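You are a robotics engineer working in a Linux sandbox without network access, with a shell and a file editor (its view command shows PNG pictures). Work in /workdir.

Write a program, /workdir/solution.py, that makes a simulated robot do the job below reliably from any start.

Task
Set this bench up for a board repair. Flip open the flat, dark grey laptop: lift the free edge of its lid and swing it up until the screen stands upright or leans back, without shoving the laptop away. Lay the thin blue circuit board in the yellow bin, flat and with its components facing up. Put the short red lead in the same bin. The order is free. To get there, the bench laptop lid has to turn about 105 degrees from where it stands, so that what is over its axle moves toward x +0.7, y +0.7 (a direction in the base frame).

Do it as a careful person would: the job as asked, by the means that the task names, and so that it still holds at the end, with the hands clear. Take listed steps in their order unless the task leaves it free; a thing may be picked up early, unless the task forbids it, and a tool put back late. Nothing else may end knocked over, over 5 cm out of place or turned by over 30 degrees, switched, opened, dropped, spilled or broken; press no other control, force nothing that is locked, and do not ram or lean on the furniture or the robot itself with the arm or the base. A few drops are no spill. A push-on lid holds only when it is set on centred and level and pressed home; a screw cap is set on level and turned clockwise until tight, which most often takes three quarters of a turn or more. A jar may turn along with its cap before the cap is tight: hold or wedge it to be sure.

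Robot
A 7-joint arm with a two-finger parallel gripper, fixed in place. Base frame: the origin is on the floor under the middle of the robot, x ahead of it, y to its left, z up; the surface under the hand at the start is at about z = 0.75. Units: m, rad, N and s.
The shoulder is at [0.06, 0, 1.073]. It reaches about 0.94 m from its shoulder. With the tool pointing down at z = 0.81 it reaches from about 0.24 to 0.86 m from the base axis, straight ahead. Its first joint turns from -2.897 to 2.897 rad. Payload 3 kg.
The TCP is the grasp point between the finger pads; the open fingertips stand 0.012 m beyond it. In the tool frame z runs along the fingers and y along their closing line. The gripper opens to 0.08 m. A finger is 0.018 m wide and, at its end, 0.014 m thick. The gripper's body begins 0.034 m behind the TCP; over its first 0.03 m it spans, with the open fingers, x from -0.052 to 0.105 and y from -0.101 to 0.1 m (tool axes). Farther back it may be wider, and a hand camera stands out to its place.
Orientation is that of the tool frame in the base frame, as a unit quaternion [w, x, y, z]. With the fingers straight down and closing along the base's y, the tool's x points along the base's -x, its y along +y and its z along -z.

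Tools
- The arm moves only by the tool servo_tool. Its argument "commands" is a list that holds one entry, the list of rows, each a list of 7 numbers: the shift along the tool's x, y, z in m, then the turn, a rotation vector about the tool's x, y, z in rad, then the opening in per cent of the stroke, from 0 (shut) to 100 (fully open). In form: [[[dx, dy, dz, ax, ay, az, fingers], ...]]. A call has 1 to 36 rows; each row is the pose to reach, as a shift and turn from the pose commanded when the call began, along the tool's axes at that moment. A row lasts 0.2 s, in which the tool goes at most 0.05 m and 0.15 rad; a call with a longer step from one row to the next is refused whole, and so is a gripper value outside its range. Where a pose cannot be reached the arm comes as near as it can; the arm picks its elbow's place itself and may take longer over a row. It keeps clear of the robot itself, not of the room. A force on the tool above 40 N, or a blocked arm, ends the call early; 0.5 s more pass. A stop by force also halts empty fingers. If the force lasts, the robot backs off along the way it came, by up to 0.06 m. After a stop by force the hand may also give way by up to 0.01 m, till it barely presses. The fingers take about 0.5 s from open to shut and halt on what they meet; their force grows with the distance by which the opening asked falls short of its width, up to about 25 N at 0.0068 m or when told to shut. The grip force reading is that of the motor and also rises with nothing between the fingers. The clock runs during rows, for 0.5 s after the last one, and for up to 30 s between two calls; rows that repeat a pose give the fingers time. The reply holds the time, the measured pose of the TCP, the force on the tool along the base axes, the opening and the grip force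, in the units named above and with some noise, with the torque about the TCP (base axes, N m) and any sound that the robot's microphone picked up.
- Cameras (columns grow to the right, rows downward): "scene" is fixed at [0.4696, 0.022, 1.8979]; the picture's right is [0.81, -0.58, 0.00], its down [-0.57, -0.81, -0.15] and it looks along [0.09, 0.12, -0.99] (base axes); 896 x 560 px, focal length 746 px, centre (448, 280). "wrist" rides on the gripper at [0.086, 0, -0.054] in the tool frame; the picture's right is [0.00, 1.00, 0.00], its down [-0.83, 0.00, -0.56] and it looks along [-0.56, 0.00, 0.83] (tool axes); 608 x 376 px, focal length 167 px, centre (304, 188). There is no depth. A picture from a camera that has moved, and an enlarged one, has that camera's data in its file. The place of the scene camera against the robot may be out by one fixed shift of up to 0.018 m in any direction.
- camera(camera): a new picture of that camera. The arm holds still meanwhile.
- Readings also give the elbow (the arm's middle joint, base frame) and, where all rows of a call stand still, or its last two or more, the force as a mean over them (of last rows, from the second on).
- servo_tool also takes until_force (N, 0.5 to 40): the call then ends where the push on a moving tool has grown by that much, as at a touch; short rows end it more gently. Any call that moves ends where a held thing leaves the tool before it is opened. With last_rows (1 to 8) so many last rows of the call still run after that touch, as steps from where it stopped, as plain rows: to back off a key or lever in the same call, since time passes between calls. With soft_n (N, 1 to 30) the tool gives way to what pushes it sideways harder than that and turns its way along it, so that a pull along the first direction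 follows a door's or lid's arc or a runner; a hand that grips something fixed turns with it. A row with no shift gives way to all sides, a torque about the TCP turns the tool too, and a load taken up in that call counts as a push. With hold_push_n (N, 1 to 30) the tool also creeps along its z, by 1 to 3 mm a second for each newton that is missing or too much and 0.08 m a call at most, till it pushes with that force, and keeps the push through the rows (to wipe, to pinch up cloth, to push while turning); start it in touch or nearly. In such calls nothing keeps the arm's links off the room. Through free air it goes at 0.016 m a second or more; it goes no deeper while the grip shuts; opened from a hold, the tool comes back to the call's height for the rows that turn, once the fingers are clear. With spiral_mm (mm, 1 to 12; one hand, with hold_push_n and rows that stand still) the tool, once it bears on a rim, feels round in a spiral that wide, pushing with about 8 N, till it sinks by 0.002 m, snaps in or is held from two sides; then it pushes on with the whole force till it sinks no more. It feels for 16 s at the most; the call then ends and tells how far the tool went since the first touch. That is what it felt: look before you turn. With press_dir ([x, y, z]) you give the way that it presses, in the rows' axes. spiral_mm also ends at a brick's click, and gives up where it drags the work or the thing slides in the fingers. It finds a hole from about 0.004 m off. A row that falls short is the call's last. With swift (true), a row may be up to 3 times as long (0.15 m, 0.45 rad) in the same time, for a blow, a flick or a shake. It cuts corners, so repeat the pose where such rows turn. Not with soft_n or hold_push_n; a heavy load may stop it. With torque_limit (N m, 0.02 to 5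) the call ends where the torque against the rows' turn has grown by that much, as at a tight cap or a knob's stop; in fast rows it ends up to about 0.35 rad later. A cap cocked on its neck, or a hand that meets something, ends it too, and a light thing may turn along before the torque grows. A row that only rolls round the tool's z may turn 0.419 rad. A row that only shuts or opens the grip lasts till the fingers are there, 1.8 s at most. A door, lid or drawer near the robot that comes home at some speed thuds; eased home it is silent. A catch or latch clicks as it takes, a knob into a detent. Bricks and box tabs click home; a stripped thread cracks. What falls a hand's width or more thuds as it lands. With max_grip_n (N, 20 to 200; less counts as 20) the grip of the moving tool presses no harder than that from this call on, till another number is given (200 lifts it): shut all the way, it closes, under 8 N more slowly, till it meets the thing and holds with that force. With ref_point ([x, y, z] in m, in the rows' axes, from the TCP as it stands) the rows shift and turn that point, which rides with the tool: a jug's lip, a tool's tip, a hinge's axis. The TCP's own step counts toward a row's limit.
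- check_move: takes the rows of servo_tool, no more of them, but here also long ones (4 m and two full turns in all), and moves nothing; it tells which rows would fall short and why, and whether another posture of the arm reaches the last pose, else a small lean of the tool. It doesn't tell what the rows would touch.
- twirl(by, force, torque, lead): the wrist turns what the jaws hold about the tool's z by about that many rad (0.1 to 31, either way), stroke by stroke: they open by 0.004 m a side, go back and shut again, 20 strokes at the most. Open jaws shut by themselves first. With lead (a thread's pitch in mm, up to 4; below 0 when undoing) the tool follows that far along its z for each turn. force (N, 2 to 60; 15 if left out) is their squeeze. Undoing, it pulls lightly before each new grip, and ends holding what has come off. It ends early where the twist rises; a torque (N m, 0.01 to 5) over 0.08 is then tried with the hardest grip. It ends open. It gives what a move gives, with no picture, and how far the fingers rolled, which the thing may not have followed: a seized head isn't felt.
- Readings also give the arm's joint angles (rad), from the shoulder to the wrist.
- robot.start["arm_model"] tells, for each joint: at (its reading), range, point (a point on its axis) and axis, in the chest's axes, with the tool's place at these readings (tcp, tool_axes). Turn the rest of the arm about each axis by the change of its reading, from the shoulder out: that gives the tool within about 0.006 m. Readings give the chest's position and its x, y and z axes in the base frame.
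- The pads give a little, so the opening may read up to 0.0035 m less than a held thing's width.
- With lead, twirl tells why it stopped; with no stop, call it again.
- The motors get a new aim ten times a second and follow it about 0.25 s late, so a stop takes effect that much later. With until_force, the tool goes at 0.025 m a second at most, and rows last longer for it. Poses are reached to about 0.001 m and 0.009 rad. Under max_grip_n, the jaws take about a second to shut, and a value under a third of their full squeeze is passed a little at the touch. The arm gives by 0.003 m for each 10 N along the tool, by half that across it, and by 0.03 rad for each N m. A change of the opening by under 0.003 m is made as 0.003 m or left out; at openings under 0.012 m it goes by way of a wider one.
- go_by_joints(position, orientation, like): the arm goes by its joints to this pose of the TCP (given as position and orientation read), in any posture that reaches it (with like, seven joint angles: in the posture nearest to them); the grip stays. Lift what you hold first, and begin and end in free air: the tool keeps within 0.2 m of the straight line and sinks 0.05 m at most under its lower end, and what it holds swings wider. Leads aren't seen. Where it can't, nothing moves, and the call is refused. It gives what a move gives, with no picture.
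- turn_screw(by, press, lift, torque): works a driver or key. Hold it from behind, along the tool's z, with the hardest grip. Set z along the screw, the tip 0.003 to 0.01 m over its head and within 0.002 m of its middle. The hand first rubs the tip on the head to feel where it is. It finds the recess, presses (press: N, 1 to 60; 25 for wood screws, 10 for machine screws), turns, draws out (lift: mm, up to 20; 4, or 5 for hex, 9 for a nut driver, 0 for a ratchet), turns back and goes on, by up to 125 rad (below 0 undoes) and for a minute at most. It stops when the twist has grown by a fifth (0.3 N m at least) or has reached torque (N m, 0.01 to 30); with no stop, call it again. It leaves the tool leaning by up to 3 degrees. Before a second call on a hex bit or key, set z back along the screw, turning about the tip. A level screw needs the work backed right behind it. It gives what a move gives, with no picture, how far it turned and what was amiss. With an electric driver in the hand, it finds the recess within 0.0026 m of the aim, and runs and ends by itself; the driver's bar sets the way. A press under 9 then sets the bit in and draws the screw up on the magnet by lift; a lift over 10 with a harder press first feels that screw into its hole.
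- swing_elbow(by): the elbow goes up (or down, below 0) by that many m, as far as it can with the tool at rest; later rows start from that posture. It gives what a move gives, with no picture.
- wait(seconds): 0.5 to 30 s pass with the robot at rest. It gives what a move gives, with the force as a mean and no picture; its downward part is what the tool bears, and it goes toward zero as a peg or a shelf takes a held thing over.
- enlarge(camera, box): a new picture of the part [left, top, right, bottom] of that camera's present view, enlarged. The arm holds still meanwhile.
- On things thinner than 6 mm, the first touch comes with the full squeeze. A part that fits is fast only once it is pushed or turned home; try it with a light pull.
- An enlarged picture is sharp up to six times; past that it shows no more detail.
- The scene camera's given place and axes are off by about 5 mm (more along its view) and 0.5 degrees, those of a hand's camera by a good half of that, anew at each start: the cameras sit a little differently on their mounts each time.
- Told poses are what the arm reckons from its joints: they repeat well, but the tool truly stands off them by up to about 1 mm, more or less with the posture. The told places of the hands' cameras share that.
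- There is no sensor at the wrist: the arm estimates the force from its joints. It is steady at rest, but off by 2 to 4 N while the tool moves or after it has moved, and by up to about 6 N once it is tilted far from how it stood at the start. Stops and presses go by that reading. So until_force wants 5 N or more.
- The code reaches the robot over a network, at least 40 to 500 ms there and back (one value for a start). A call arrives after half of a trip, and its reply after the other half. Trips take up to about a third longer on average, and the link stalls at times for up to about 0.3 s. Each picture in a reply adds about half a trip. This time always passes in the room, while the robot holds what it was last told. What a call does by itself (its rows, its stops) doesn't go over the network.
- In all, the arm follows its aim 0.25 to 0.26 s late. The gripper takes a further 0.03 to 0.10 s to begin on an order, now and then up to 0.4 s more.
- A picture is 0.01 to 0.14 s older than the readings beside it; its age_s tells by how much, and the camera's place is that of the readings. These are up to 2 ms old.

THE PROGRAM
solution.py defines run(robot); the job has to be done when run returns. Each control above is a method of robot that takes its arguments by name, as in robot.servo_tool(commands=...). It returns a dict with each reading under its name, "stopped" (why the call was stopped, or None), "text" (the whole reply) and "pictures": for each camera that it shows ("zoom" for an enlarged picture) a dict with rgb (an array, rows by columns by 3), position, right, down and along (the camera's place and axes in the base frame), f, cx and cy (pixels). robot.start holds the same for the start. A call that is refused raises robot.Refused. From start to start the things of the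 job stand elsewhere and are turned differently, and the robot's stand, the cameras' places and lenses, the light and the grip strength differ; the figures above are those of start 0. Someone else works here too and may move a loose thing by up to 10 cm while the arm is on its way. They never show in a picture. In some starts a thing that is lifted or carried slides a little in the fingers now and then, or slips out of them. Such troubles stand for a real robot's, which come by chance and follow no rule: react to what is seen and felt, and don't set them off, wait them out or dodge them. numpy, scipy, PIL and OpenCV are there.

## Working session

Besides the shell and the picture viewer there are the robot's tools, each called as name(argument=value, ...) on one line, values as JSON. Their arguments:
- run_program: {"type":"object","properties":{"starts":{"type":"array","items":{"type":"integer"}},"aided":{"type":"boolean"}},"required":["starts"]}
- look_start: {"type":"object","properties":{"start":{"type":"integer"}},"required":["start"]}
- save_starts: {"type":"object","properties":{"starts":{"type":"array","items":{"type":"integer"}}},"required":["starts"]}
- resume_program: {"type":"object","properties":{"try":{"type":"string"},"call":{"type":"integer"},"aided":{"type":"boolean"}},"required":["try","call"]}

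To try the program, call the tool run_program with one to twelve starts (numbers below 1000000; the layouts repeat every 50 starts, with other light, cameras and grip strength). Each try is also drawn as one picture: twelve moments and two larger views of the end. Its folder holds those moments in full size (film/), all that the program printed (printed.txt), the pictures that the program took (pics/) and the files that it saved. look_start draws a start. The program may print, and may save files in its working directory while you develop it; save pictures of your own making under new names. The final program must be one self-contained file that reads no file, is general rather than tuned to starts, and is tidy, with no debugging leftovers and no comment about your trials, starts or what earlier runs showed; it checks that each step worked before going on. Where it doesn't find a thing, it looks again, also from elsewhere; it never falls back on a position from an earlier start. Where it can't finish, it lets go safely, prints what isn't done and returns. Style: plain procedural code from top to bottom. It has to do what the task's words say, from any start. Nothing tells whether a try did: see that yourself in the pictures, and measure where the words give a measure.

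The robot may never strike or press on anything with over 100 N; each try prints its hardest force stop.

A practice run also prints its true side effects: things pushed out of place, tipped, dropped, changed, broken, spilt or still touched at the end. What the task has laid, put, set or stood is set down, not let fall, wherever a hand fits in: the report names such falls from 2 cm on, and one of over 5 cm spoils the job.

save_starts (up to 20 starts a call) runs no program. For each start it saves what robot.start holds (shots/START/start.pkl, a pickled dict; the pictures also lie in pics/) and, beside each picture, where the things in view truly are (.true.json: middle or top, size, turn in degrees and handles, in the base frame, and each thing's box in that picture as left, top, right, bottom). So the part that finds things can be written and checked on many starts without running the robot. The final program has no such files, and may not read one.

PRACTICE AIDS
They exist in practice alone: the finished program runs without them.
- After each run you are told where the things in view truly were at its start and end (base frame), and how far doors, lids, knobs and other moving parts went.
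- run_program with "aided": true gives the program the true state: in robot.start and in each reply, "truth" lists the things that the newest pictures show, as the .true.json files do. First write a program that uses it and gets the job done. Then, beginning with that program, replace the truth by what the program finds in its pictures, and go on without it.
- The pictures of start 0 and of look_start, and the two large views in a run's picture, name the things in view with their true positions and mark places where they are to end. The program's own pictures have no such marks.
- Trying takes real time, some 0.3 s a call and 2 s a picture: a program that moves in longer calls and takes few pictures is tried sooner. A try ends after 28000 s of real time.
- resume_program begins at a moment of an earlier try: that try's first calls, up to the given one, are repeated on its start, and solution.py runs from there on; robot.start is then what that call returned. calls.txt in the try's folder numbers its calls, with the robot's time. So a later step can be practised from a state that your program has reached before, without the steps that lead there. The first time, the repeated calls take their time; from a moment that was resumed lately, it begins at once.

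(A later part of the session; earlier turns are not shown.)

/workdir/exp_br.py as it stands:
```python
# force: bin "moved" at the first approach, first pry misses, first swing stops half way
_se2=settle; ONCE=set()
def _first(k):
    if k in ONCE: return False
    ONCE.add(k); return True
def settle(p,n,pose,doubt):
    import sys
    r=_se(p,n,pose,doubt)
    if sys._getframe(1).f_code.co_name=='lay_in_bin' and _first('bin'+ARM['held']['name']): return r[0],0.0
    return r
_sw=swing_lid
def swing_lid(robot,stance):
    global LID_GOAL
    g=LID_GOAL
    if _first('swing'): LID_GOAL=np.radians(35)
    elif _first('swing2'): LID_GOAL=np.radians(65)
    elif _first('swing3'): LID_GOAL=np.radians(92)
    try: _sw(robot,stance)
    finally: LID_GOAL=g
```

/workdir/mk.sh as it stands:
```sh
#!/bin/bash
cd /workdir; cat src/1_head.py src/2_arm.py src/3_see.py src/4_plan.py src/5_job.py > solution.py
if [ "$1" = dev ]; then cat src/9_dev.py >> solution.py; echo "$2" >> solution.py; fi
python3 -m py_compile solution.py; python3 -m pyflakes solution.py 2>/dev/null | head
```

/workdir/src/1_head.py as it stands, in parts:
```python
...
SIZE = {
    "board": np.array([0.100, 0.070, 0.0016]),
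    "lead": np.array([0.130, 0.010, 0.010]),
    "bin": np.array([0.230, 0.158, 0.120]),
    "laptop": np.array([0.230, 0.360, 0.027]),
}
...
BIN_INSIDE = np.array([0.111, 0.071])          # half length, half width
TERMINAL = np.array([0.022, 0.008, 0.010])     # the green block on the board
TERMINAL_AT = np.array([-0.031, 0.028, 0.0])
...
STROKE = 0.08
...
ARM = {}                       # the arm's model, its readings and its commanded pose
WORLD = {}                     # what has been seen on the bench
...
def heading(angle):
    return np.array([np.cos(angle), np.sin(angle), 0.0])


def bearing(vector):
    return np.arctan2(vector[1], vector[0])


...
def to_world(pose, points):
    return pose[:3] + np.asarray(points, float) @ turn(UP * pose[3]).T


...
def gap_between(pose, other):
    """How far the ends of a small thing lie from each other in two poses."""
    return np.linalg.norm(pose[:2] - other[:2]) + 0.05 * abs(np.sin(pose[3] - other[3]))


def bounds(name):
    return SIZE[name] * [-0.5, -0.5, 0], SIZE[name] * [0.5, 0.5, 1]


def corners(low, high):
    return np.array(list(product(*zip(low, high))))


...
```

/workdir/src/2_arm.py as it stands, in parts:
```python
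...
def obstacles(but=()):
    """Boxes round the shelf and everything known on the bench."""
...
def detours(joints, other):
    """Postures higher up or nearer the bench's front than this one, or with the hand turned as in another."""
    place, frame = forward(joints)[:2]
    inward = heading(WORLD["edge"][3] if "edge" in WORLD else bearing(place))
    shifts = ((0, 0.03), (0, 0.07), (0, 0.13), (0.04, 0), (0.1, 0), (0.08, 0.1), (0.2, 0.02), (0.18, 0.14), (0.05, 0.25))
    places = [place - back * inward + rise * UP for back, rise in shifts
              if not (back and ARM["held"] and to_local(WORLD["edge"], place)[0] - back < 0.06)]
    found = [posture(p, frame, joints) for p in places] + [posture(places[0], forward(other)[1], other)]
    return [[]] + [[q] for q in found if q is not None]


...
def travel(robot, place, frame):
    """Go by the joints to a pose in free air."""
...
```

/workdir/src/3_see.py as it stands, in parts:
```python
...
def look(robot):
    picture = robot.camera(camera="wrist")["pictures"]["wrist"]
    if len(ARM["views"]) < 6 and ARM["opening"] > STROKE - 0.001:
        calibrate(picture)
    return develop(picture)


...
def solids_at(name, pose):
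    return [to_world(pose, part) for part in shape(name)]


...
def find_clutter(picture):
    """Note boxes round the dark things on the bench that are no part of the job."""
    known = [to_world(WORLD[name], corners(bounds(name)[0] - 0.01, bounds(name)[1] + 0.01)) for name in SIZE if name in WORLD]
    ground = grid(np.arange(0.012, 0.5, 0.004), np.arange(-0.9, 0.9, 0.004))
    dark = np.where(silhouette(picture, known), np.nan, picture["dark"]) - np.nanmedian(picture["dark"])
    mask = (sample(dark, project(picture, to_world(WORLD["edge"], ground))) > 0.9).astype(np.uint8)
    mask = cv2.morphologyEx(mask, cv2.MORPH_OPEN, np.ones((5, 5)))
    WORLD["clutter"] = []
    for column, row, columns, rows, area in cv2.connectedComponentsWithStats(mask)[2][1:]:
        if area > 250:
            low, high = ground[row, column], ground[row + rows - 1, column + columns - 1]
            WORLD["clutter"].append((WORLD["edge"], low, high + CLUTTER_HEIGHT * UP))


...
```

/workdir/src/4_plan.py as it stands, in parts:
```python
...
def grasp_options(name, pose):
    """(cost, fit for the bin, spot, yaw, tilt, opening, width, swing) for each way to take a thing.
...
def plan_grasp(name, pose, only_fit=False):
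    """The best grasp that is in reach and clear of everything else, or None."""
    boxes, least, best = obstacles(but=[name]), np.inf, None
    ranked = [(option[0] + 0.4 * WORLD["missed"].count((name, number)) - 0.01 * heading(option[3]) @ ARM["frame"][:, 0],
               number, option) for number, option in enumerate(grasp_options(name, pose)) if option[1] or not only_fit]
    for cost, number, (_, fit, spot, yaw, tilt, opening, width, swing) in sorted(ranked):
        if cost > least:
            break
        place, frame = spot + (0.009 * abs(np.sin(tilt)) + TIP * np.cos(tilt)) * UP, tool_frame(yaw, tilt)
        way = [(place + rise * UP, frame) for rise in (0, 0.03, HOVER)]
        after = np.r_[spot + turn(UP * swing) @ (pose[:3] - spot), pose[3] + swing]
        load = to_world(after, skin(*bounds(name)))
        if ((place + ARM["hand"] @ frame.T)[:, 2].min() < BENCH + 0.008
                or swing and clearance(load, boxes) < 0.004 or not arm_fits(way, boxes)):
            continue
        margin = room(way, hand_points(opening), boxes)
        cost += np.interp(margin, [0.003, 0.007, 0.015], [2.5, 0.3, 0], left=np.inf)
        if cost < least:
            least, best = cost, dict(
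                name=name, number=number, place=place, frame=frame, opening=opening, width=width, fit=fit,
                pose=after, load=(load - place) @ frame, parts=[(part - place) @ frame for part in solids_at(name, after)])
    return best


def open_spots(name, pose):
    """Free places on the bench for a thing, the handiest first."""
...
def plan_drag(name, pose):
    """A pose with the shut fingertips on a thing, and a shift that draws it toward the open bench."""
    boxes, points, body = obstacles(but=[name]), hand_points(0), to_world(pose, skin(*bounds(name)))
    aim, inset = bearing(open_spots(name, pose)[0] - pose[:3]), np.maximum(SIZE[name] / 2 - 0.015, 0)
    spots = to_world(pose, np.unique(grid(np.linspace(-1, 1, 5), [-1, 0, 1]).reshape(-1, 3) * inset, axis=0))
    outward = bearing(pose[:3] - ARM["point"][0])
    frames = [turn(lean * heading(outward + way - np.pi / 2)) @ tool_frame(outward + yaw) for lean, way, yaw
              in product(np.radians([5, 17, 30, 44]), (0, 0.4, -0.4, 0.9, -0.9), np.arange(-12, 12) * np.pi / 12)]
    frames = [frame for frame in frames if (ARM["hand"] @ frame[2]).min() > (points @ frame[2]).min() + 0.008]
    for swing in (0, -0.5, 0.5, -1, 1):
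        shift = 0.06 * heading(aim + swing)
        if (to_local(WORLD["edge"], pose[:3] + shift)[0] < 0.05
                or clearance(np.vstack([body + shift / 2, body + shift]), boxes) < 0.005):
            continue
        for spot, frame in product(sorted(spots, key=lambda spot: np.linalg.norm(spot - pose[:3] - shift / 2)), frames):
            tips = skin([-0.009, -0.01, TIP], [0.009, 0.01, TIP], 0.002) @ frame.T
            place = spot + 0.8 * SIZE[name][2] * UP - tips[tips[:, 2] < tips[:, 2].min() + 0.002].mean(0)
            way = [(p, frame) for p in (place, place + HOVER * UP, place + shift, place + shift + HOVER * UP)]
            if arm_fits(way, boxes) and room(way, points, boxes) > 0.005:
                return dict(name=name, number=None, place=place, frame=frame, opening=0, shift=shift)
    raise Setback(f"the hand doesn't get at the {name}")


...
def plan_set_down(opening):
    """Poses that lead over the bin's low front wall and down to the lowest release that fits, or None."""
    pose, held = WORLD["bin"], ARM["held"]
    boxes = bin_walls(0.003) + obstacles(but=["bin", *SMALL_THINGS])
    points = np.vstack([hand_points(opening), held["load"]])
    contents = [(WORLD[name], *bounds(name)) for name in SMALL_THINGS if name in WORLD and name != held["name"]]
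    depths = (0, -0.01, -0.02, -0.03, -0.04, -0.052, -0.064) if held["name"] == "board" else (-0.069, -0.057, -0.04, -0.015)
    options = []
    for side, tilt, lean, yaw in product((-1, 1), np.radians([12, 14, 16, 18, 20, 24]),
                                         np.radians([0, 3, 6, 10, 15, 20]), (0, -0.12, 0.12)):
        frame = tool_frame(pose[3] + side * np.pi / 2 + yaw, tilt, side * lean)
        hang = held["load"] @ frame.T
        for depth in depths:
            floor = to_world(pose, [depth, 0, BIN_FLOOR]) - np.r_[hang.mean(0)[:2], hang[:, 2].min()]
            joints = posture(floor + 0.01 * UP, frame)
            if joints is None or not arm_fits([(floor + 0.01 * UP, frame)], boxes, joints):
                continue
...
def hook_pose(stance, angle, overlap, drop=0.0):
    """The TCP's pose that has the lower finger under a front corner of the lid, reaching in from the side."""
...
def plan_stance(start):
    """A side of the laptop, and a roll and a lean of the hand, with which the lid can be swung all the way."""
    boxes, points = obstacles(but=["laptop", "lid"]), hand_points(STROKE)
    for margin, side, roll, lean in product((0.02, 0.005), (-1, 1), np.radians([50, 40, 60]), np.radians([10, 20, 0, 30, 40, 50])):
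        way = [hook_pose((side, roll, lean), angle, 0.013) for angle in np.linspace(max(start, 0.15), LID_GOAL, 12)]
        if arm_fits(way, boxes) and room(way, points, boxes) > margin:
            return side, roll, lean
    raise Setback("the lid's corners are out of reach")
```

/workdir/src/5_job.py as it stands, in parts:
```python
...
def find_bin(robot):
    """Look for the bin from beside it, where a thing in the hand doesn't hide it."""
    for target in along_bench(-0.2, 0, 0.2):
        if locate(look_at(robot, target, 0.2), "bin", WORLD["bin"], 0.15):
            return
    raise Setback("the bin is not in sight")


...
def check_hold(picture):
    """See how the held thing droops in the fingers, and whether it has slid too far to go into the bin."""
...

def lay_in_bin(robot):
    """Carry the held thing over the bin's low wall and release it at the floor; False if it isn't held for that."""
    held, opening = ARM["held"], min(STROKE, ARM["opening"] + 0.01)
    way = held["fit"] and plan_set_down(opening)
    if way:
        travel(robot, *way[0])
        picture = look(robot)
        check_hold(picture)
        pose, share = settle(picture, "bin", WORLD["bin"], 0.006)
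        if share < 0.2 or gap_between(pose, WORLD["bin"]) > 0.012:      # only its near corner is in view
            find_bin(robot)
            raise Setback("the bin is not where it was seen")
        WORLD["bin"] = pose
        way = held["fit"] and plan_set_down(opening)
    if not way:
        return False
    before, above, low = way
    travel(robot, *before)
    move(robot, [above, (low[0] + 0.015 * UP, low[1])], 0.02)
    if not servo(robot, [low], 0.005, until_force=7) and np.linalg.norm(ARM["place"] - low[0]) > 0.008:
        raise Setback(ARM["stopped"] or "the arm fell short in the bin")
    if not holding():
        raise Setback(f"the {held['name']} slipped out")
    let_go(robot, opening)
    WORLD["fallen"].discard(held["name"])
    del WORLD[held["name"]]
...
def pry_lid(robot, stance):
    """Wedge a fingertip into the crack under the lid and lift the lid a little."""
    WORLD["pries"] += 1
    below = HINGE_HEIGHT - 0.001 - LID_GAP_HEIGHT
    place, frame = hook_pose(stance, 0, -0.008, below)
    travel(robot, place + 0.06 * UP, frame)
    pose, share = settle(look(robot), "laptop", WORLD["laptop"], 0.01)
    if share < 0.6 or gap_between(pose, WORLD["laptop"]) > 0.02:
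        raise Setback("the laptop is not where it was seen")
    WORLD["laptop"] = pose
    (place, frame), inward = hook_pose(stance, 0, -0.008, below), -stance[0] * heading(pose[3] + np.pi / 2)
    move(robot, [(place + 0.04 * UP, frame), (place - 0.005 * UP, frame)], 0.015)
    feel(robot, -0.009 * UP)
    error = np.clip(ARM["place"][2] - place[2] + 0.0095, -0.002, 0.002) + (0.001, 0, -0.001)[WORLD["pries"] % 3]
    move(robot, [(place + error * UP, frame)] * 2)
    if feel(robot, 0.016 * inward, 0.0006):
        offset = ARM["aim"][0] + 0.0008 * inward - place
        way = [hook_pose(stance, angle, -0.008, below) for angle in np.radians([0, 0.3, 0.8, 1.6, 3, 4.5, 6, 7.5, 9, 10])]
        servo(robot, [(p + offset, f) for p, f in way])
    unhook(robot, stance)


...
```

```bash
cd /workdir && python3 - <<'E'
def sub(f,a,b):
    s=open(f).read(); assert s.count(a)==1,(f,a,s.count(a)); open(f,'w').write(s.replace(a,b))
s=open('src/5_job.py').read()
a=s.index('def lay_in_bin(robot):'); b=s.index('    before, above, low = way\n')
s=s[:a]+'''def approach_bin(robot, opening):
    """Bring the held thing before the bin and look at both; returns the way in, or None if it isn't held for that."""
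    for attempt in range(2):
        if attempt:
            find_bin(robot)
        way = plan_set_down(opening)
        if way is None:
            return None
        travel(robot, *way[0])
        picture = look(robot)
        check_hold(picture)
        pose, share = settle(picture, "bin", WORLD["bin"], 0.006)
        if share > 0.19 and gap_between(pose, WORLD["bin"]) < 0.012:      # only its near corner is in view
            WORLD["bin"] = pose
            break
    return plan_set_down(opening)


def lay_in_bin(robot):
    """Carry the held thing over the bin's low wall and release it at the floor; False if it isn't held for that."""
    held, opening = ARM["held"], min(STROKE, ARM["opening"] + 0.01)
    way = approach_bin(robot, opening)
    if way is None:
        return False
'''+s[b:]
open('src/5_job.py','w').write(s)
sub('src/4_plan.py','''    pose, held = WORLD["bin"], ARM["held"]
''','''    pose, held = WORLD["bin"], ARM["held"]
    if not held["fit"]:
        return None
''')
sub('exp_br.py',"'lay_in_bin'","'approach_bin'")
E
./mk.sh dev; sed -n '/^def look_at/,/^def holding/p' src/5_job.py
```

```text
def look_at(robot, target, height, tilt=0.0):
    """Take a picture from as nearly over a place as the arm and the shelf allow."""
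    edge, boxes = WORLD["edge"], obstacles()
    points = np.vstack([hand_points(ARM["opening"]), ARM["load"]])
    depth, side, _ = to_local(edge, target[:3])
    home, frame = to_local(edge, ARM["point"][0])[1], tool_frame(edge[3] + np.pi, tilt)
    depths = np.maximum(depth - np.array([0.06, 0.075, 0.09, 0.11, 0.13, 0.16, 0.3]), 0.1 if holding() else 0)
    sides = np.r_[np.linspace(side, home, 11), side - 0.03, side + 0.03]
    places = to_world(edge, grid(depths, sides).reshape(-1, 3)) + height * UP
    for place in sorted(places, key=lambda place: np.linalg.norm(place - target[:3])):
        if arm_fits([(place, frame)], boxes) and room([(place, frame)], points, boxes) > 0.025:
            travel(robot, place, frame)
            return look(robot)
    raise Setback("there is no place to look from")


def along_bench(*sides):
    """Places on the bench at these distances to the left of the bin."""
    middle = to_local(WORLD["edge"], WORLD["bin"][:3])[1]
    return [to_world(WORLD["edge"], [0.2, middle + side, 0]) for side in sides]


def survey(robot):
    """Find the bench's edge, the bin, the laptop and what else is in the way."""
    picture, shoulder = look(robot), ARM["point"][0]
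    ahead, height = bearing(ARM["place"] - shoulder), ARM["place"][2]
    for swing in (0, -0.6, 0.6, -1.2, 1.2, None):
        if locate(picture, "bin", ARM["place"], 0.9):
            find_edge(picture, WORLD["bin"])
        if "edge" in WORLD:
            break
        if swing is None:
            raise Setback("the bench with the yellow bin is not in sight")
        place = np.r_[(shoulder + 0.42 * heading(ahead + swing))[:2], height]
        travel(robot, place, tool_frame(ahead + swing + np.pi))
        picture = look(robot)
    picture = look_at(robot, along_bench(0)[0], 0.3)
    locate(picture, "bin", WORLD["bin"], 0.15)
    find_edge(picture, WORLD["bin"])
    for name in ("laptop", *SMALL_THINGS):
        locate(picture, name, WORLD["bin"], 0.6)
    find_clutter(picture)
    return True


def find_bin(robot):
    """Look for the bin from beside it, where a thing in the hand doesn't hide it."""
    for target in along_bench(-0.2, 0, 0.2):
        if locate(look_at(robot, target, 0.2), "bin", WORLD["bin"], 0.15):
            return
    raise Setback("the bin is not in sight")


def find(robot, name):
    """Look for a small thing where it was last, then in the bin and along the bench."""
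    last, targets = WORLD.pop(name, WORLD["bin"]), [to_world(WORLD["bin"], [0.06, 0, 0])]
    if not in_bin(last):
        targets.insert(0, last)
    for target in targets + along_bench(-0.25, 0, -0.5, 0.3, 0.6):
        picture = look_at(robot, target, 0.22)
        if abs(to_local(WORLD["bin"], ARM["place"])[1]) < 0.2:
            locate(picture, "bin", WORLD["bin"], 0.12)
        if locate(picture, name, target, 0.35):
            return
    raise Setback(f"the {name} is not in sight")


# ---------------------------------------------------------------- the board and the lead

def holding():
```

View /workdir/runs/021_start117/film.png

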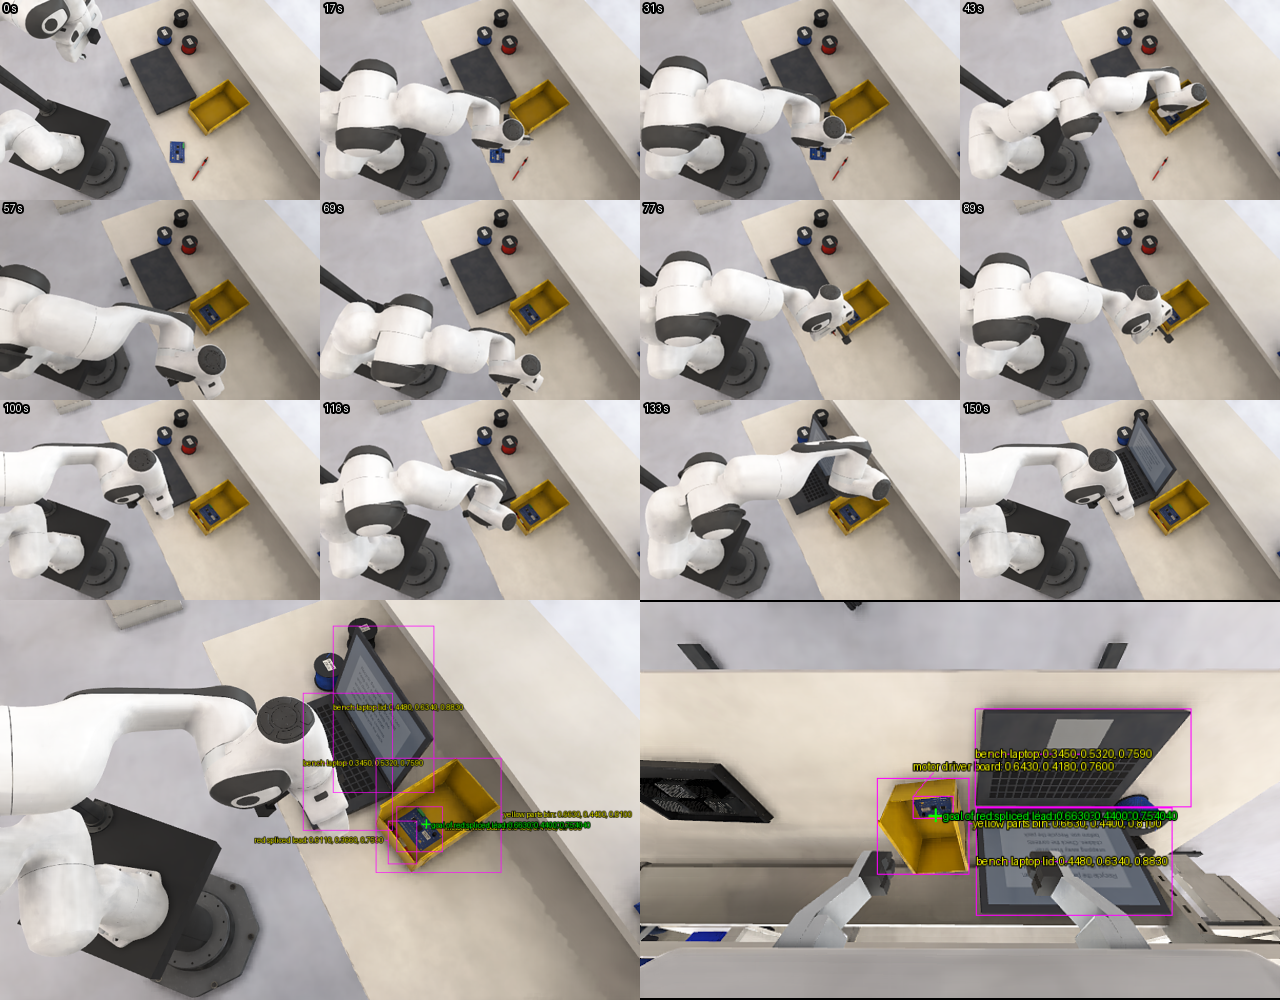

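```bash
cd /workdir && python3 - <<'E'
def sub(f,a,b):
    s=open(f).read(); assert s.count(a)==1,(f,a,s.count(a)); open(f,'w').write(s.replace(a,b))
sub('src/4_plan.py','''    aim, inset = bearing(open_spots(name, pose)[0] - pose[:3]), np.maximum(SIZE[name] / 2 - 0.015, 0)
''','''    inset = np.maximum(SIZE[name] / 2 - 0.015, 0)
''')
sub('src/4_plan.py','''    for swing in (0, -0.5, 0.5, -1, 1):
        shift = 0.06 * heading(aim + swing)
''','''    for goal, swing in product(open_spots(name, pose)[:1], (0, -0.5, 0.5, -1, 1)):
        shift = 0.06 * heading(bearing(goal - pose[:3]) + swing)
''')
E
./mk.sh dev "$(cat exp_br.py)"
```

```text
(no output)
```

run_program(starts=[155,158,167], aided=true)

```text
start 155: the program ran to its end; ended at 218 s after 110 calls; force stops 0; side effects: none; picture: runs/022_start155/film.png
truly, at the start (base frame, m): bench laptop lid middle [0.364, 0.443, 0.774], turned to -0.0 degrees (shut 0.0, open 125.0); motor driver board middle [0.549, 0.111, 0.756], turned -93.0 degrees; yellow parts bin 901 top [0.682, 0.351, 0.754], turned -37.0 degrees; red spliced lead middle [0.781, 0.094, 0.755], turned 166.0 degrees
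truly, at the end (base frame, m): bench laptop lid middle [0.467, 0.546, 0.882], turned to 105.4 degrees (shut 0.0, open 125.0); motor driver board middle [0.689, 0.348, 0.76], turned 142.0 degrees; yellow parts bin 901 top [0.682, 0.351, 0.754], turned -37.0 degrees; red spliced lead middle [0.644, 0.294, 0.759], turned -37.0 degrees; bench laptop middle [0.362, 0.443, 0.759], turned -45.0 degrees; yellow parts bin middle [0.682, 0.351, 0.81], turned -37.0 degrees
truly, parts that move: bench laptop lid turns from 0 (shut) to 125 (open) degrees: -0 at the start, -0 to 105.4 on the way, 105.4 at the end
The bench is set up.

start 158: the program ran to its end; ended at 297 s after 153 calls; force stops 0; side effects: none; picture: runs/022_start158/film.png
truly, at the start (base frame, m): bench laptop lid middle [0.57, -0.123, 0.774], turned to -0.0 degrees (shut 0.0, open 125.0); motor driver board middle [0.578, -0.672, 0.756], turned -110.0 degrees; yellow parts bin 901 top [0.73, -0.413, 0.754], turned -82.0 degrees; red spliced lead middle [0.431, -0.656, 0.755], turned 75.0 degrees
truly, at the end (base frame, m): bench laptop lid middle [0.715, -0.123, 0.883], turned to 104.7 degrees (shut 0.0, open 125.0); motor driver board middle [0.733, -0.42, 0.76], turned 97.0 degrees; yellow parts bin 901 top [0.73, -0.413, 0.754], turned -82.0 degrees; red spliced lead middle [0.664, -0.426, 0.759], turned 98.0 degrees; bench laptop middle [0.57, -0.123, 0.759], turned -90.0 degrees; yellow parts bin middle [0.73, -0.413, 0.81], turned -82.0 degrees
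truly, parts that move: bench laptop lid turns from 0 (shut) to 125 (open) degrees: -0 at the start, -0 to 104.7 on the way, 104.7 at the end
The bench is set up.

start 167: the program ran to its end; ended at 206 s after 111 calls; force stops 0; side effects: none; picture: runs/022_start167/film.png
truly, at the start (base frame, m): bench laptop lid middle [0.345, 0.532, 0.774], turned to -0.0 degrees (shut 0.0, open 125.0); motor driver board middle [0.546, 0.182, 0.756], turned -73.0 degrees; yellow parts bin 901 top [0.663, 0.44, 0.754], turned -37.0 degrees; red spliced lead middle [0.669, 0.147, 0.755], turned -108.0 degrees; bench laptop middle [0.345, 0.532, 0.759], turned -45.0 degrees
truly, at the end (base frame, m): bench laptop lid middle [0.449, 0.635, 0.883], turned to 105.2 degrees (shut 0.0, open 125.0); motor driver board middle [0.667, 0.438, 0.76], turned 143.0 degrees; yellow parts bin 901 top [0.663, 0.44, 0.754], turned -37.0 degrees; red spliced lead middle [0.625, 0.383, 0.759], turned -37.0 degrees; bench laptop middle [0.345, 0.532, 0.759], turned -45.0 degrees; yellow parts bin middle [0.663, 0.44, 0.81], turned -37.0 degrees
truly, parts that move: bench laptop lid turns from 0 (shut) to 125 (open) degrees: -0 at the start, -0 to 105.2 on the way, 105.2 at the end
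The bench is set up.
```

```bash
cd /workdir && python3 st.py 022 | grep -E "lid|SETB" | cut -c1-200; ./mk.sh; grep -n -i "truth\|pickle\|open(" solution.py; wc -l solution.py; python3 - <<'E'
import re
s=open('/workdir/solution.py').read()
for n in re.findall(r'^([A-Z_]+) =',s,re.M)+re.findall(r'^def (\w+)',s,re.M):
    if len(re.findall(r'\b'+n+r'\b',s))<2: print('unused',n)
print(max(map(len,s.splitlines())),[i+1 for i,l in enumerate(s.splitlines()) if len(l)>120])
E
```

```text
('lid', 'crack', 'True', '') 3 low [(0.95, '022_start167:77'), (0.97, '022_start155:76')] hi 0.99 | worst [(1.1, '022_start158:119'), (-0.95, '022_start167:77'), (3.1, '022_start167:77')]
('lid', 'open', 'True', '') 15 low [(0.92, '022_start167:91'), (0.93, '022_start167:105')] hi 0.99 | worst [(0.9, '022_start158:133'), (-0.01, '022_start155:83'), (2.9, '022_start155:97')]
('lid', 'shut', 'True', '') 3 low [(0.95, '022_start167:67'), (0.99, '022_start158:109')] hi 0.99 | worst [(2.3, '022_start155:66'), (-0.25, '022_start167:67'), (2.8, '022_start167:67')]
1121 solution.py
131 [303, 568, 654, 719, 763, 1039]
```

```bash
cd /workdir && python3 - <<'E'
def sub(f,a,b):
    s=open(f).read(); assert s.count(a)==1,(f,a,s.count(a)); open(f,'w').write(s.replace(a,b))
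sub('src/2_arm.py','''    shifts = ((0, 0.03), (0, 0.07), (0, 0.13), (0.04, 0), (0.1, 0), (0.08, 0.1), (0.2, 0.02), (0.18, 0.14), (0.05, 0.25))
''','''    shifts = ((0, 0.03), (0, 0.07), (0, 0.13), (0.04, 0), (0.1, 0),
              (0.08, 0.1), (0.2, 0.02), (0.18, 0.14), (0.05, 0.25))
''')
sub('src/3_see.py','''    known = [to_world(WORLD[name], corners(bounds(name)[0] - 0.01, bounds(name)[1] + 0.01)) for name in SIZE if name in WORLD]
''','''    known = [to_world(WORLD[name], corners(bounds(name)[0] - 0.01, bounds(name)[1] + 0.01))
             for name in SIZE if name in WORLD]
''')
sub('src/4_plan.py','''    boxes, least, best = obstacles(but=[name]), np.inf, None
    ranked = [(option[0] + 0.4 * WORLD["missed"].count((name, number)) - 0.01 * heading(option[3]) @ ARM["frame"][:, 0],
               number, option) for number, option in enumerate(grasp_options(name, pose)) if option[1] or not only_fit]
    for cost, number, (_, fit, spot, yaw, tilt, opening, width, swing) in sorted(ranked):
''','''    boxes, ranked, least, best = obstacles(but=[name]), [], np.inf, None
    for number, (cost, fit, spot, yaw, *rest) in enumerate(grasp_options(name, pose)):
        cost += 0.4 * WORLD["missed"].count((name, number)) - 0.01 * heading(yaw) @ ARM["frame"][:, 0]
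        if fit or not only_fit:
            ranked.append((cost, number, fit, spot, yaw, *rest))
    for cost, number, fit, spot, yaw, tilt, opening, width, swing in sorted(ranked):
''')
sub('src/4_plan.py','''                name=name, number=number, place=place, frame=frame, opening=opening, width=width, fit=fit,
                pose=after, load=(load - place) @ frame, parts=[(part - place) @ frame for part in solids_at(name, after)])
''','''                name=name, number=number, place=place, frame=frame, opening=opening, width=width, fit=fit, pose=after,
                load=(load - place) @ frame, parts=[(part - place) @ frame for part in solids_at(name, after)])
''')
sub('src/4_plan.py','''    depths = (0, -0.01, -0.02, -0.03, -0.04, -0.052, -0.064) if held["name"] == "board" else (-0.069, -0.057, -0.04, -0.015)
    options = []
''','''    depths, options = BIN_PLACES[held["name"]], []
''')
sub('src/1_head.py','''TERMINAL = np''','''BIN_PLACES = {                                 # along the bin from its middle, the best first
    "board": (0, -0.01, -0.02, -0.03, -0.04, -0.052, -0.064),
    "lead": (-0.069, -0.057, -0.04, -0.015),
}
TERMINAL = np''')
sub('src/4_plan.py','''    for margin, side, roll, lean in product((0.02, 0.005), (-1, 1), np.radians([50, 40, 60]), np.radians([10, 20, 0, 30, 40, 50])):
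''','''    rolls, leans = np.radians([50, 40, 60]), np.radians([10, 20, 0, 30, 40, 50])
    for margin, side, roll, lean in product((0.02, 0.005), (-1, 1), rolls, leans):
''')
sub('src/5_job.py','''        way = [hook_pose(stance, angle, -0.008, below) for angle in np.radians([0, 0.3, 0.8, 1.6, 3, 4.5, 6, 7.5, 9, 10])]
''','''        angles = np.radians([0, 0.3, 0.8, 1.6, 3, 4.5, 6, 7.5, 9, 10])
        way = [hook_pose(stance, angle, -0.008, below) for angle in angles]
''')
E
./mk.sh; python3 t11.py 0 | cut -c1-200 | head -4
```

```text
0 board set 2.1s z [0.12] dq7 -1.0 c [ 0.    -0.005  0.017] tcp [-0.028 -0.033  0.037] | lead w0.007 rest z [0.08] dq7 2.2 set 1.2s z [0.12] dq7 0.0 c [-0.069 -0.     0.022] tcp [-0.069 -0.038  0.037]
2 board set 1.8s z [0.12] dq7 -1.2 c [-0.01  -0.005  0.017] tcp [-0.038 -0.033  0.037] | lead w0.007 rest z [0.08, 0.08] dq7 0.8 set 1.1s z [0.11, 0.12] dq7 0.7 c [-0.069 -0.     0.022] tcp [-0.069 -0
4 board set 1.7s z [0.12] dq7 0.9 c [ 0.    -0.005  0.017] tcp [-0.028 -0.033  0.037] | lead w0.007 rest z [0.08, 0.08] dq7 0.1 set 1.1s z [0.11, 0.12] dq7 0.7 c [-0.069  0.     0.022] tcp [-0.069 -0.
6 board w0.008 rest z [0.09] dq7 0.6 set 2.1s z [0.11, 0.12] dq7 1.5 c [ 0.    -0.005  0.017] tcp [-0.028 -0.033  0.037] | lead w0.007 rest z [0.08, 0.08] dq7 0.0 set 1.2s z [0.12] dq7 0.5 c [-0.069 -
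```

run_program(starts=[20,21,22,23,24,25,26,27,28,29])

```text
start 20: the program ran to its end; ended at 153 s after 84 calls; force stops 0; side effects: none; picture: runs/023_start20/film.png
truly, at the start (base frame, m): bench laptop lid middle [0.318, 0.445, 0.774], turned to -0.0 degrees (shut 0.0, open 125.0); motor driver board middle [0.648, 0.089, 0.756], turned 168.0 degrees; yellow parts bin 901 top [0.636, 0.353, 0.754], turned -37.0 degrees; red spliced lead middle [0.815, 0.131, 0.755], turned 34.0 degrees
truly, at the end (base frame, m): bench laptop lid middle [0.421, 0.548, 0.883], turned to 104.8 degrees (shut 0.0, open 125.0); motor driver board middle [0.643, 0.351, 0.76], turned 143.0 degrees; yellow parts bin 901 top [0.636, 0.353, 0.754], turned -37.0 degrees; red spliced lead middle [0.597, 0.298, 0.759], turned 143.0 degrees; bench laptop middle [0.318, 0.445, 0.759], turned -45.0 degrees; yellow parts bin middle [0.636, 0.353, 0.81], turned -37.0 degrees
truly, parts that move: bench laptop lid turns from 0 (shut) to 125 (open) degrees: -0 at the start, -0 to 104.8 on the way, 104.8 at the end
The bench is set up.

start 21: the program ran to its end; ended at 180 s after 104 calls; force stops 0; side effects: none; picture: runs/023_start21/film.png
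truly, at the start (base frame, m): bench laptop lid middle [0.262, 0.389, 0.774], turned to -0.0 degrees (shut 0.0, open 125.0); motor driver board middle [0.685, 0.153, 0.756], turned -132.0 degrees; yellow parts bin 901 top [0.58, 0.297, 0.754], turned -37.0 degrees; red spliced lead middle [0.786, 0.112, 0.755], turned 77.0 degrees
truly, at the end (base frame, m): bench laptop lid middle [0.366, 0.493, 0.882], turned to 106.6 degrees (shut 0.0, open 125.0); motor driver board middle [0.587, 0.293, 0.76], turned 143.0 degrees; yellow parts bin 901 top [0.58, 0.297, 0.754], turned -37.0 degrees; red spliced lead middle [0.54, 0.241, 0.759], turned 144.0 degrees; bench laptop middle [0.258, 0.389, 0.759], turned -46.0 degrees; yellow parts bin middle [0.58, 0.297, 0.81], turned -37.0 degrees
truly, parts that move: bench laptop lid turns from 0 (shut) to 125 (open) degrees: -0 at the start, -0 to 106.6 on the way, 106.6 at the end
The bench is set up.

start 22: the program ran to its end; ended at 238 s after 124 calls; force stops 0; side effects: none; picture: runs/023_start22/film.png
truly, at the start (base frame, m): bench laptop lid middle [0.368, 0.425, 0.774], turned to -0.0 degrees (shut 0.0, open 125.0); motor driver board middle [0.714, 0.114, 0.756], turned 15.0 degrees; yellow parts bin 901 top [0.687, 0.333, 0.754], turned -37.0 degrees; red spliced lead middle [0.917, 0.131, 0.755], turned 10.0 degrees; bench laptop middle [0.368, 0.425, 0.759], turned -45.0 degrees; yellow parts bin middle [0.687, 0.333, 0.81], turned -37.0 degrees
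truly, at the end (base frame, m): bench laptop lid middle [0.473, 0.529, 0.882], turned to 105.6 degrees (shut 0.0, open 125.0); motor driver board middle [0.693, 0.331, 0.76], turned 143.0 degrees; yellow parts bin 901 top [0.687, 0.333, 0.754], turned -37.0 degrees; red spliced lead middle [0.645, 0.28, 0.759], turned -38.0 degrees; bench laptop middle [0.368, 0.425, 0.759], turned -45.0 degrees; yellow parts bin middle [0.687, 0.333, 0.81], turned -37.0 degrees
truly, parts that move: bench laptop lid turns from 0 (shut) to 125 (open) degrees: -0 at the start, -0 to 105.6 on the way, 105.6 at the end
The bench is set up.

start 23: the program ran to its end; ended at 139 s after 80 calls; force stops 0; side effects: none; picture: runs/023_start23/film.png
truly, at the start (base frame, m): bench laptop lid middle [0.308, 0.427, 0.774], turned to -0.0 degrees (shut 0.0, open 125.0); motor driver board middle [0.438, 0.174, 0.756], turned -147.0 degrees; yellow parts bin 901 top [0.627, 0.335, 0.754], turned -37.0 degrees; red spliced lead middle [0.67, -0.096, 0.755], turned 105.0 degrees
truly, at the end (base frame, m): bench laptop lid middle [0.412, 0.53, 0.883], turned to 105.2 degrees (shut 0.0, open 125.0); motor driver board middle [0.635, 0.331, 0.76], turned 143.0 degrees; yellow parts bin 901 top [0.627, 0.335, 0.754], turned -37.0 degrees; red spliced lead middle [0.587, 0.279, 0.759], turned 143.0 degrees; bench laptop middle [0.308, 0.427, 0.759], turned -45.0 degrees; yellow parts bin middle [0.627, 0.335, 0.81], turned -37.0 degrees
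truly, parts that move: bench laptop lid turns from 0 (shut) to 125 (open) degrees: -0 at the start, -0 to 105.2 on the way, 105.2 at the end
The bench is set up.

start 24: the program ran to its end; ended at 191 s after 98 calls; force stops 0; side effects: none; picture: runs/023_start24/film.png
truly, at the start (base frame, m): bench laptop lid middle [0.404, 0.332, 0.774], turned to -0.0 degrees (shut 0.0, open 125.0); motor driver board middle [0.634, 0.031, 0.756], turned 96.0 degrees; yellow parts bin 901 top [0.722, 0.24, 0.754], turned -37.0 degrees; red spliced lead middle [0.868, -0.282, 0.755], turned 18.0 degrees
truly, at the end (base frame, m): bench laptop lid middle [0.507, 0.435, 0.883], turned to 105.3 degrees (shut 0.0, open 125.0); motor driver board middle [0.729, 0.236, 0.76], turned 143.0 degrees; yellow parts bin 901 top [0.722, 0.24, 0.754], turned -37.0 degrees; red spliced lead middle [0.679, 0.186, 0.759], turned -37.0 degrees; bench laptop middle [0.403, 0.331, 0.759], turned -45.0 degrees; yellow parts bin middle [0.722, 0.24, 0.81], turned -37.0 degrees
truly, parts that move: bench laptop lid turns from 0 (shut) to 125 (open) degrees: -0 at the start, -0 to 105.3 on the way, 105.3 at the end
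The bench is set up.

start 25: the program ran to its end; ended at 223 s after 140 calls; force stops 0; side effects: none; picture: runs/023_start25/film.png
truly, at the start (base frame, m): bench laptop lid middle [0.382, 0.368, 0.774], turned to -0.0 degrees (shut 0.0, open 125.0); motor driver board middle [0.767, 0.127, 0.756], turned -128.0 degrees; yellow parts bin 901 top [0.7, 0.276, 0.754], turned -37.0 degrees; red spliced lead middle [0.919, 0.008, 0.755], turned -118.0 degrees
truly, at the end (base frame, m): bench laptop lid middle [0.485, 0.471, 0.883], turned to 105.2 degrees (shut 0.0, open 125.0); motor driver board middle [0.706, 0.273, 0.76], turned 143.0 degrees; yellow parts bin 901 top [0.7, 0.276, 0.754], turned -37.0 degrees; red spliced lead middle [0.673, 0.233, 0.759], turned -36.0 degrees; bench laptop middle [0.381, 0.368, 0.759], turned -45.0 degrees; yellow parts bin middle [0.7, 0.276, 0.81], turned -37.0 degrees
truly, parts that move: bench laptop lid turns from 0 (shut) to 125 (open) degrees: -0 at the start, -0 to 105.2 on the way, 105.2 at the end
The bench is set up.

start 26: the program ran to its end; ended at 182 s after 114 calls; force stops 0; side effects: none; picture: runs/023_start26/film.png
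truly, at the start (base frame, m): bench laptop lid middle [0.294, 0.35, 0.774], turned to -0.0 degrees (shut 0.0, open 125.0); motor driver board middle [0.484, 0.107, 0.756], turned -75.0 degrees; yellow parts bin 901 top [0.612, 0.258, 0.754], turned -37.0 degrees; red spliced lead middle [0.614, 0.038, 0.755], turned -102.0 degrees; yellow parts bin middle [0.612, 0.258, 0.81], turned -37.0 degrees; bench laptop middle [0.294, 0.35, 0.759], turned -45.0 degrees
truly, at the end (base frame, m): bench laptop lid middle [0.396, 0.453, 0.883], turned to 104.6 degrees (shut 0.0, open 125.0); motor driver board middle [0.592, 0.233, 0.76], turned -37.0 degrees; yellow parts bin 901 top [0.612, 0.258, 0.754], turned -37.0 degrees; red spliced lead middle [0.566, 0.203, 0.759], turned 138.0 degrees; bench laptop middle [0.293, 0.35, 0.759], turned -45.0 degrees; yellow parts bin middle [0.612, 0.258, 0.81], turned -37.0 degrees
truly, parts that move: bench laptop lid turns from 0 (shut) to 125 (open) degrees: -0 at the start, -0 to 104.6 on the way, 104.6 at the end
Setback: stopped in row 6: the held thing left the tool; the commanded pose is now the measured one
Setback: the held thing left the tool; the commanded pose is now the measured one
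The bench is set up.

start 27: the program ran to its end; ended at 172 s after 82 calls; force stops 0; side effects: none; picture: runs/023_start27/film.png
truly, at the start (base frame, m): bench laptop lid middle [0.499, 0.307, 0.774], turned to -0.0 degrees (shut 0.0, open 125.0); motor driver board middle [0.595, 0.042, 0.756], turned 100.0 degrees; yellow parts bin 901 top [0.817, 0.215, 0.754], turned -37.0 degrees; red spliced lead middle [0.791, -0.036, 0.755], turned 152.0 degrees; bench laptop middle [0.499, 0.307, 0.759], turned -45.0 degrees
truly, at the end (base frame, m): bench laptop lid middle [0.602, 0.41, 0.882], turned to 105.4 degrees (shut 0.0, open 125.0); motor driver board middle [0.823, 0.213, 0.76], turned 143.0 degrees; yellow parts bin 901 top [0.817, 0.215, 0.754], turned -37.0 degrees; red spliced lead middle [0.778, 0.159, 0.759], turned 143.0 degrees; bench laptop middle [0.496, 0.307, 0.759], turned -46.0 degrees; yellow parts bin middle [0.817, 0.215, 0.81], turned -37.0 degrees
truly, parts that move: bench laptop lid turns from 0 (shut) to 125 (open) degrees: -0 at the start, -0 to 105.4 on the way, 105.4 at the end
The bench is set up.

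start 28: the program ran to its end; ended at 160 s after 82 calls; force stops 0; side effects: none; picture: runs/023_start28/film.png
truly, at the start (base frame, m): bench laptop lid middle [0.371, 0.356, 0.774], turned to -0.0 degrees (shut 0.0, open 125.0); motor driver board middle [0.594, 0.061, 0.756], turned -179.0 degrees; yellow parts bin 901 top [0.689, 0.264, 0.754], turned -37.0 degrees; red spliced lead middle [0.808, 0.107, 0.755], turned -174.0 degrees
truly, at the end (base frame, m): bench laptop lid middle [0.474, 0.46, 0.883], turned to 105.3 degrees (shut 0.0, open 125.0); motor driver board middle [0.695, 0.262, 0.76], turned 143.0 degrees; yellow parts bin 901 top [0.689, 0.264, 0.754], turned -37.0 degrees; red spliced lead middle [0.649, 0.209, 0.759], turned 144.0 degrees; bench laptop middle [0.37, 0.356, 0.759], turned -45.0 degrees; yellow parts bin middle [0.689, 0.264, 0.81], turned -37.0 degrees
truly, parts that move: bench laptop lid turns from 0 (shut) to 125 (open) degrees: -0 at the start, -0 to 105.3 on the way, 105.3 at the end
The bench is set up.

start 29: the program ran to its end; ended at 87 s after 49 calls; force stops 0; side effects: none; picture: runs/023_start29/film.png
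truly, at the start (base frame, m): bench laptop lid middle [0.315, 0.491, 0.774], turned to -0.0 degrees (shut 0.0, open 125.0); motor driver board middle [0.477, 0.235, 0.756], turned 179.0 degrees; yellow parts bin 901 top [0.633, 0.399, 0.754], turned -37.0 degrees; red spliced lead middle [0.878, 0.09, 0.755], turned -161.0 degrees; yellow parts bin middle [0.633, 0.399, 0.81], turned -37.0 degrees
truly, at the end (base frame, m): bench laptop lid middle [0.315, 0.491, 0.774], turned to -0.0 degrees (shut 0.0, open 125.0); motor driver board middle [0.639, 0.397, 0.76], turned 143.0 degrees; yellow parts bin 901 top [0.633, 0.399, 0.754], turned -37.0 degrees; red spliced lead middle [0.879, 0.089, 0.755], turned -161.0 degrees; heat sink middle [0.939, -0.052, 0.766], turned -49.0 degrees; heat sink middle [0.978, -0.018, 0.766], turned -54.0 degrees; heat sink middle [0.98, -0.097, 0.766], turned -50.0 degrees; black antistatic tray middle [1.001, -0.082, 0.762], turned -48.0 degrees; heat sink middle [1.02, -0.066, 0.766], turned -48.0 degrees; heat sink middle [1.023, -0.143, 0.766], turned -44.0 degrees; yellow parts bin middle [0.633, 0.399, 0.81], turned -37.0 degrees; blue parts bin middle [1.079, 0.278, 1.11], turned -44.0 degrees
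truly, parts that move: bench laptop lid turns from 0 (shut) to 125 (open) degrees: -0 at the start, -0 to -0 on the way, -0 at the end
Setback: a pose is out of reach
Setback: a pose is out of reach
Setback: a pose is out of reach
Setback: a pose is out of reach
Setback: a pose is out of reach
Setback: a pose is out of reach
Setback: a pose is out of reach
Setback: a pose is out of reach
Setback: a pose is out of reach
Setback: a pose is out of reach
Setback: a pose is out of reach
Setback: a pose is out of reach
Setback: a pose is out of reach
Setback: a pose is out of reach
Setback: a pose is out of reach
Setback: a pose is out of reach
Setback: a pose is out of reach
Setback: a pose is out of reach
Setback: a pose is out of reach
Setback: a pose is out of reach
Setback: a pose is out of reach
Setback: a pose is out of reach
Setback: a pose is out of reach
Setback: a pose is out of reach
Setback: a pose is out of reach
Setback: a pose is out of reach
Not done: lay the board in the bin, put the lead in the bin, open the laptop.
```

```bash
cd /workdir; tail -14 runs/023_start29/calls.txt | cut -c1-220; ls runs/023_start29/pics | tail -4; cat runs/023_start29/pics/$(ls runs/023_start29/pics | grep json | tail -1); echo; grep -n -i "left the" runs/023_start26/calls.txt | cut -c1-200; sed -n 10,60p runs/023_start26/calls.txt | cut -c1-120
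```

```text
36 64.9 s camera
37 66.6 s servo_tool
38 66.8 s camera
39 68.5 s servo_tool
40 70.9 s servo_tool
41 71.8 s servo_tool
42 73.2 s servo_tool
43 75.1 s servo_tool
44 75.3 s camera
45 76.3 s servo_tool
46 77.2 s servo_tool
47 83.2 s servo_tool
48 84.6 s servo_tool
49 86.5 s servo_tool
048_wrist.json
048_wrist.png
055_wrist.json
055_wrist.png
{"position": [0.898, 0.0946, 0.9055], "right": [0.3203, -0.9473, 0.0005], "down": [-0.8838, -0.2985, 0.3604], "along": [-0.3413, -0.1158, -0.9328], "f": 166.6, "cx": 304.0, "cy": 188.0, "age_s": 0.047}
10 16.1 s servo_tool
11 18.5 s servo_tool
12 19.2 s servo_tool
13 20.6 s servo_tool
14 22.4 s servo_tool
15 23.1 s servo_tool
16 24.7 s servo_tool
17 27.1 s go_by_joints
18 27.2 s camera
19 30.9 s go_by_joints
20 31.0 s camera
21 32.4 s servo_tool
22 32.5 s camera
23 33.9 s servo_tool
24 36.2 s servo_tool
25 37.0 s servo_tool
26 38.4 s servo_tool
27 40.1 s servo_tool
28 40.2 s camera
29 42.3 s go_by_joints
30 43.7 s go_by_joints
31 44.5 s servo_tool
32 46.1 s servo_tool
33 48.0 s go_by_joints
34 48.0 s camera
35 49.9 s servo_tool
36 53.9 s go_by_joints
37 53.9 s camera
38 55.0 s servo_tool
39 55.0 s camera
40 56.5 s servo_tool
41 56.6 s camera
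42 58.0 s servo_tool
43 60.1 s servo_tool
44 60.9 s servo_tool
45 62.2 s servo_tool
46 64.0 s servo_tool
47 64.1 s camera
48 68.0 s go_by_joints
49 70.0 s go_by_joints
50 71.0 s go_by_joints
51 71.0 s camera
52 74.3 s servo_tool
53 77.2 s servo_tool
54 78.6 s servo_tool
55 80.0 s servo_tool
56 81.5 s servo_tool
57 83.3 s servo_tool
58 84.9 s servo_tool
59 86.3 s go_by_joints
60 88.3 s go_by_joints
```

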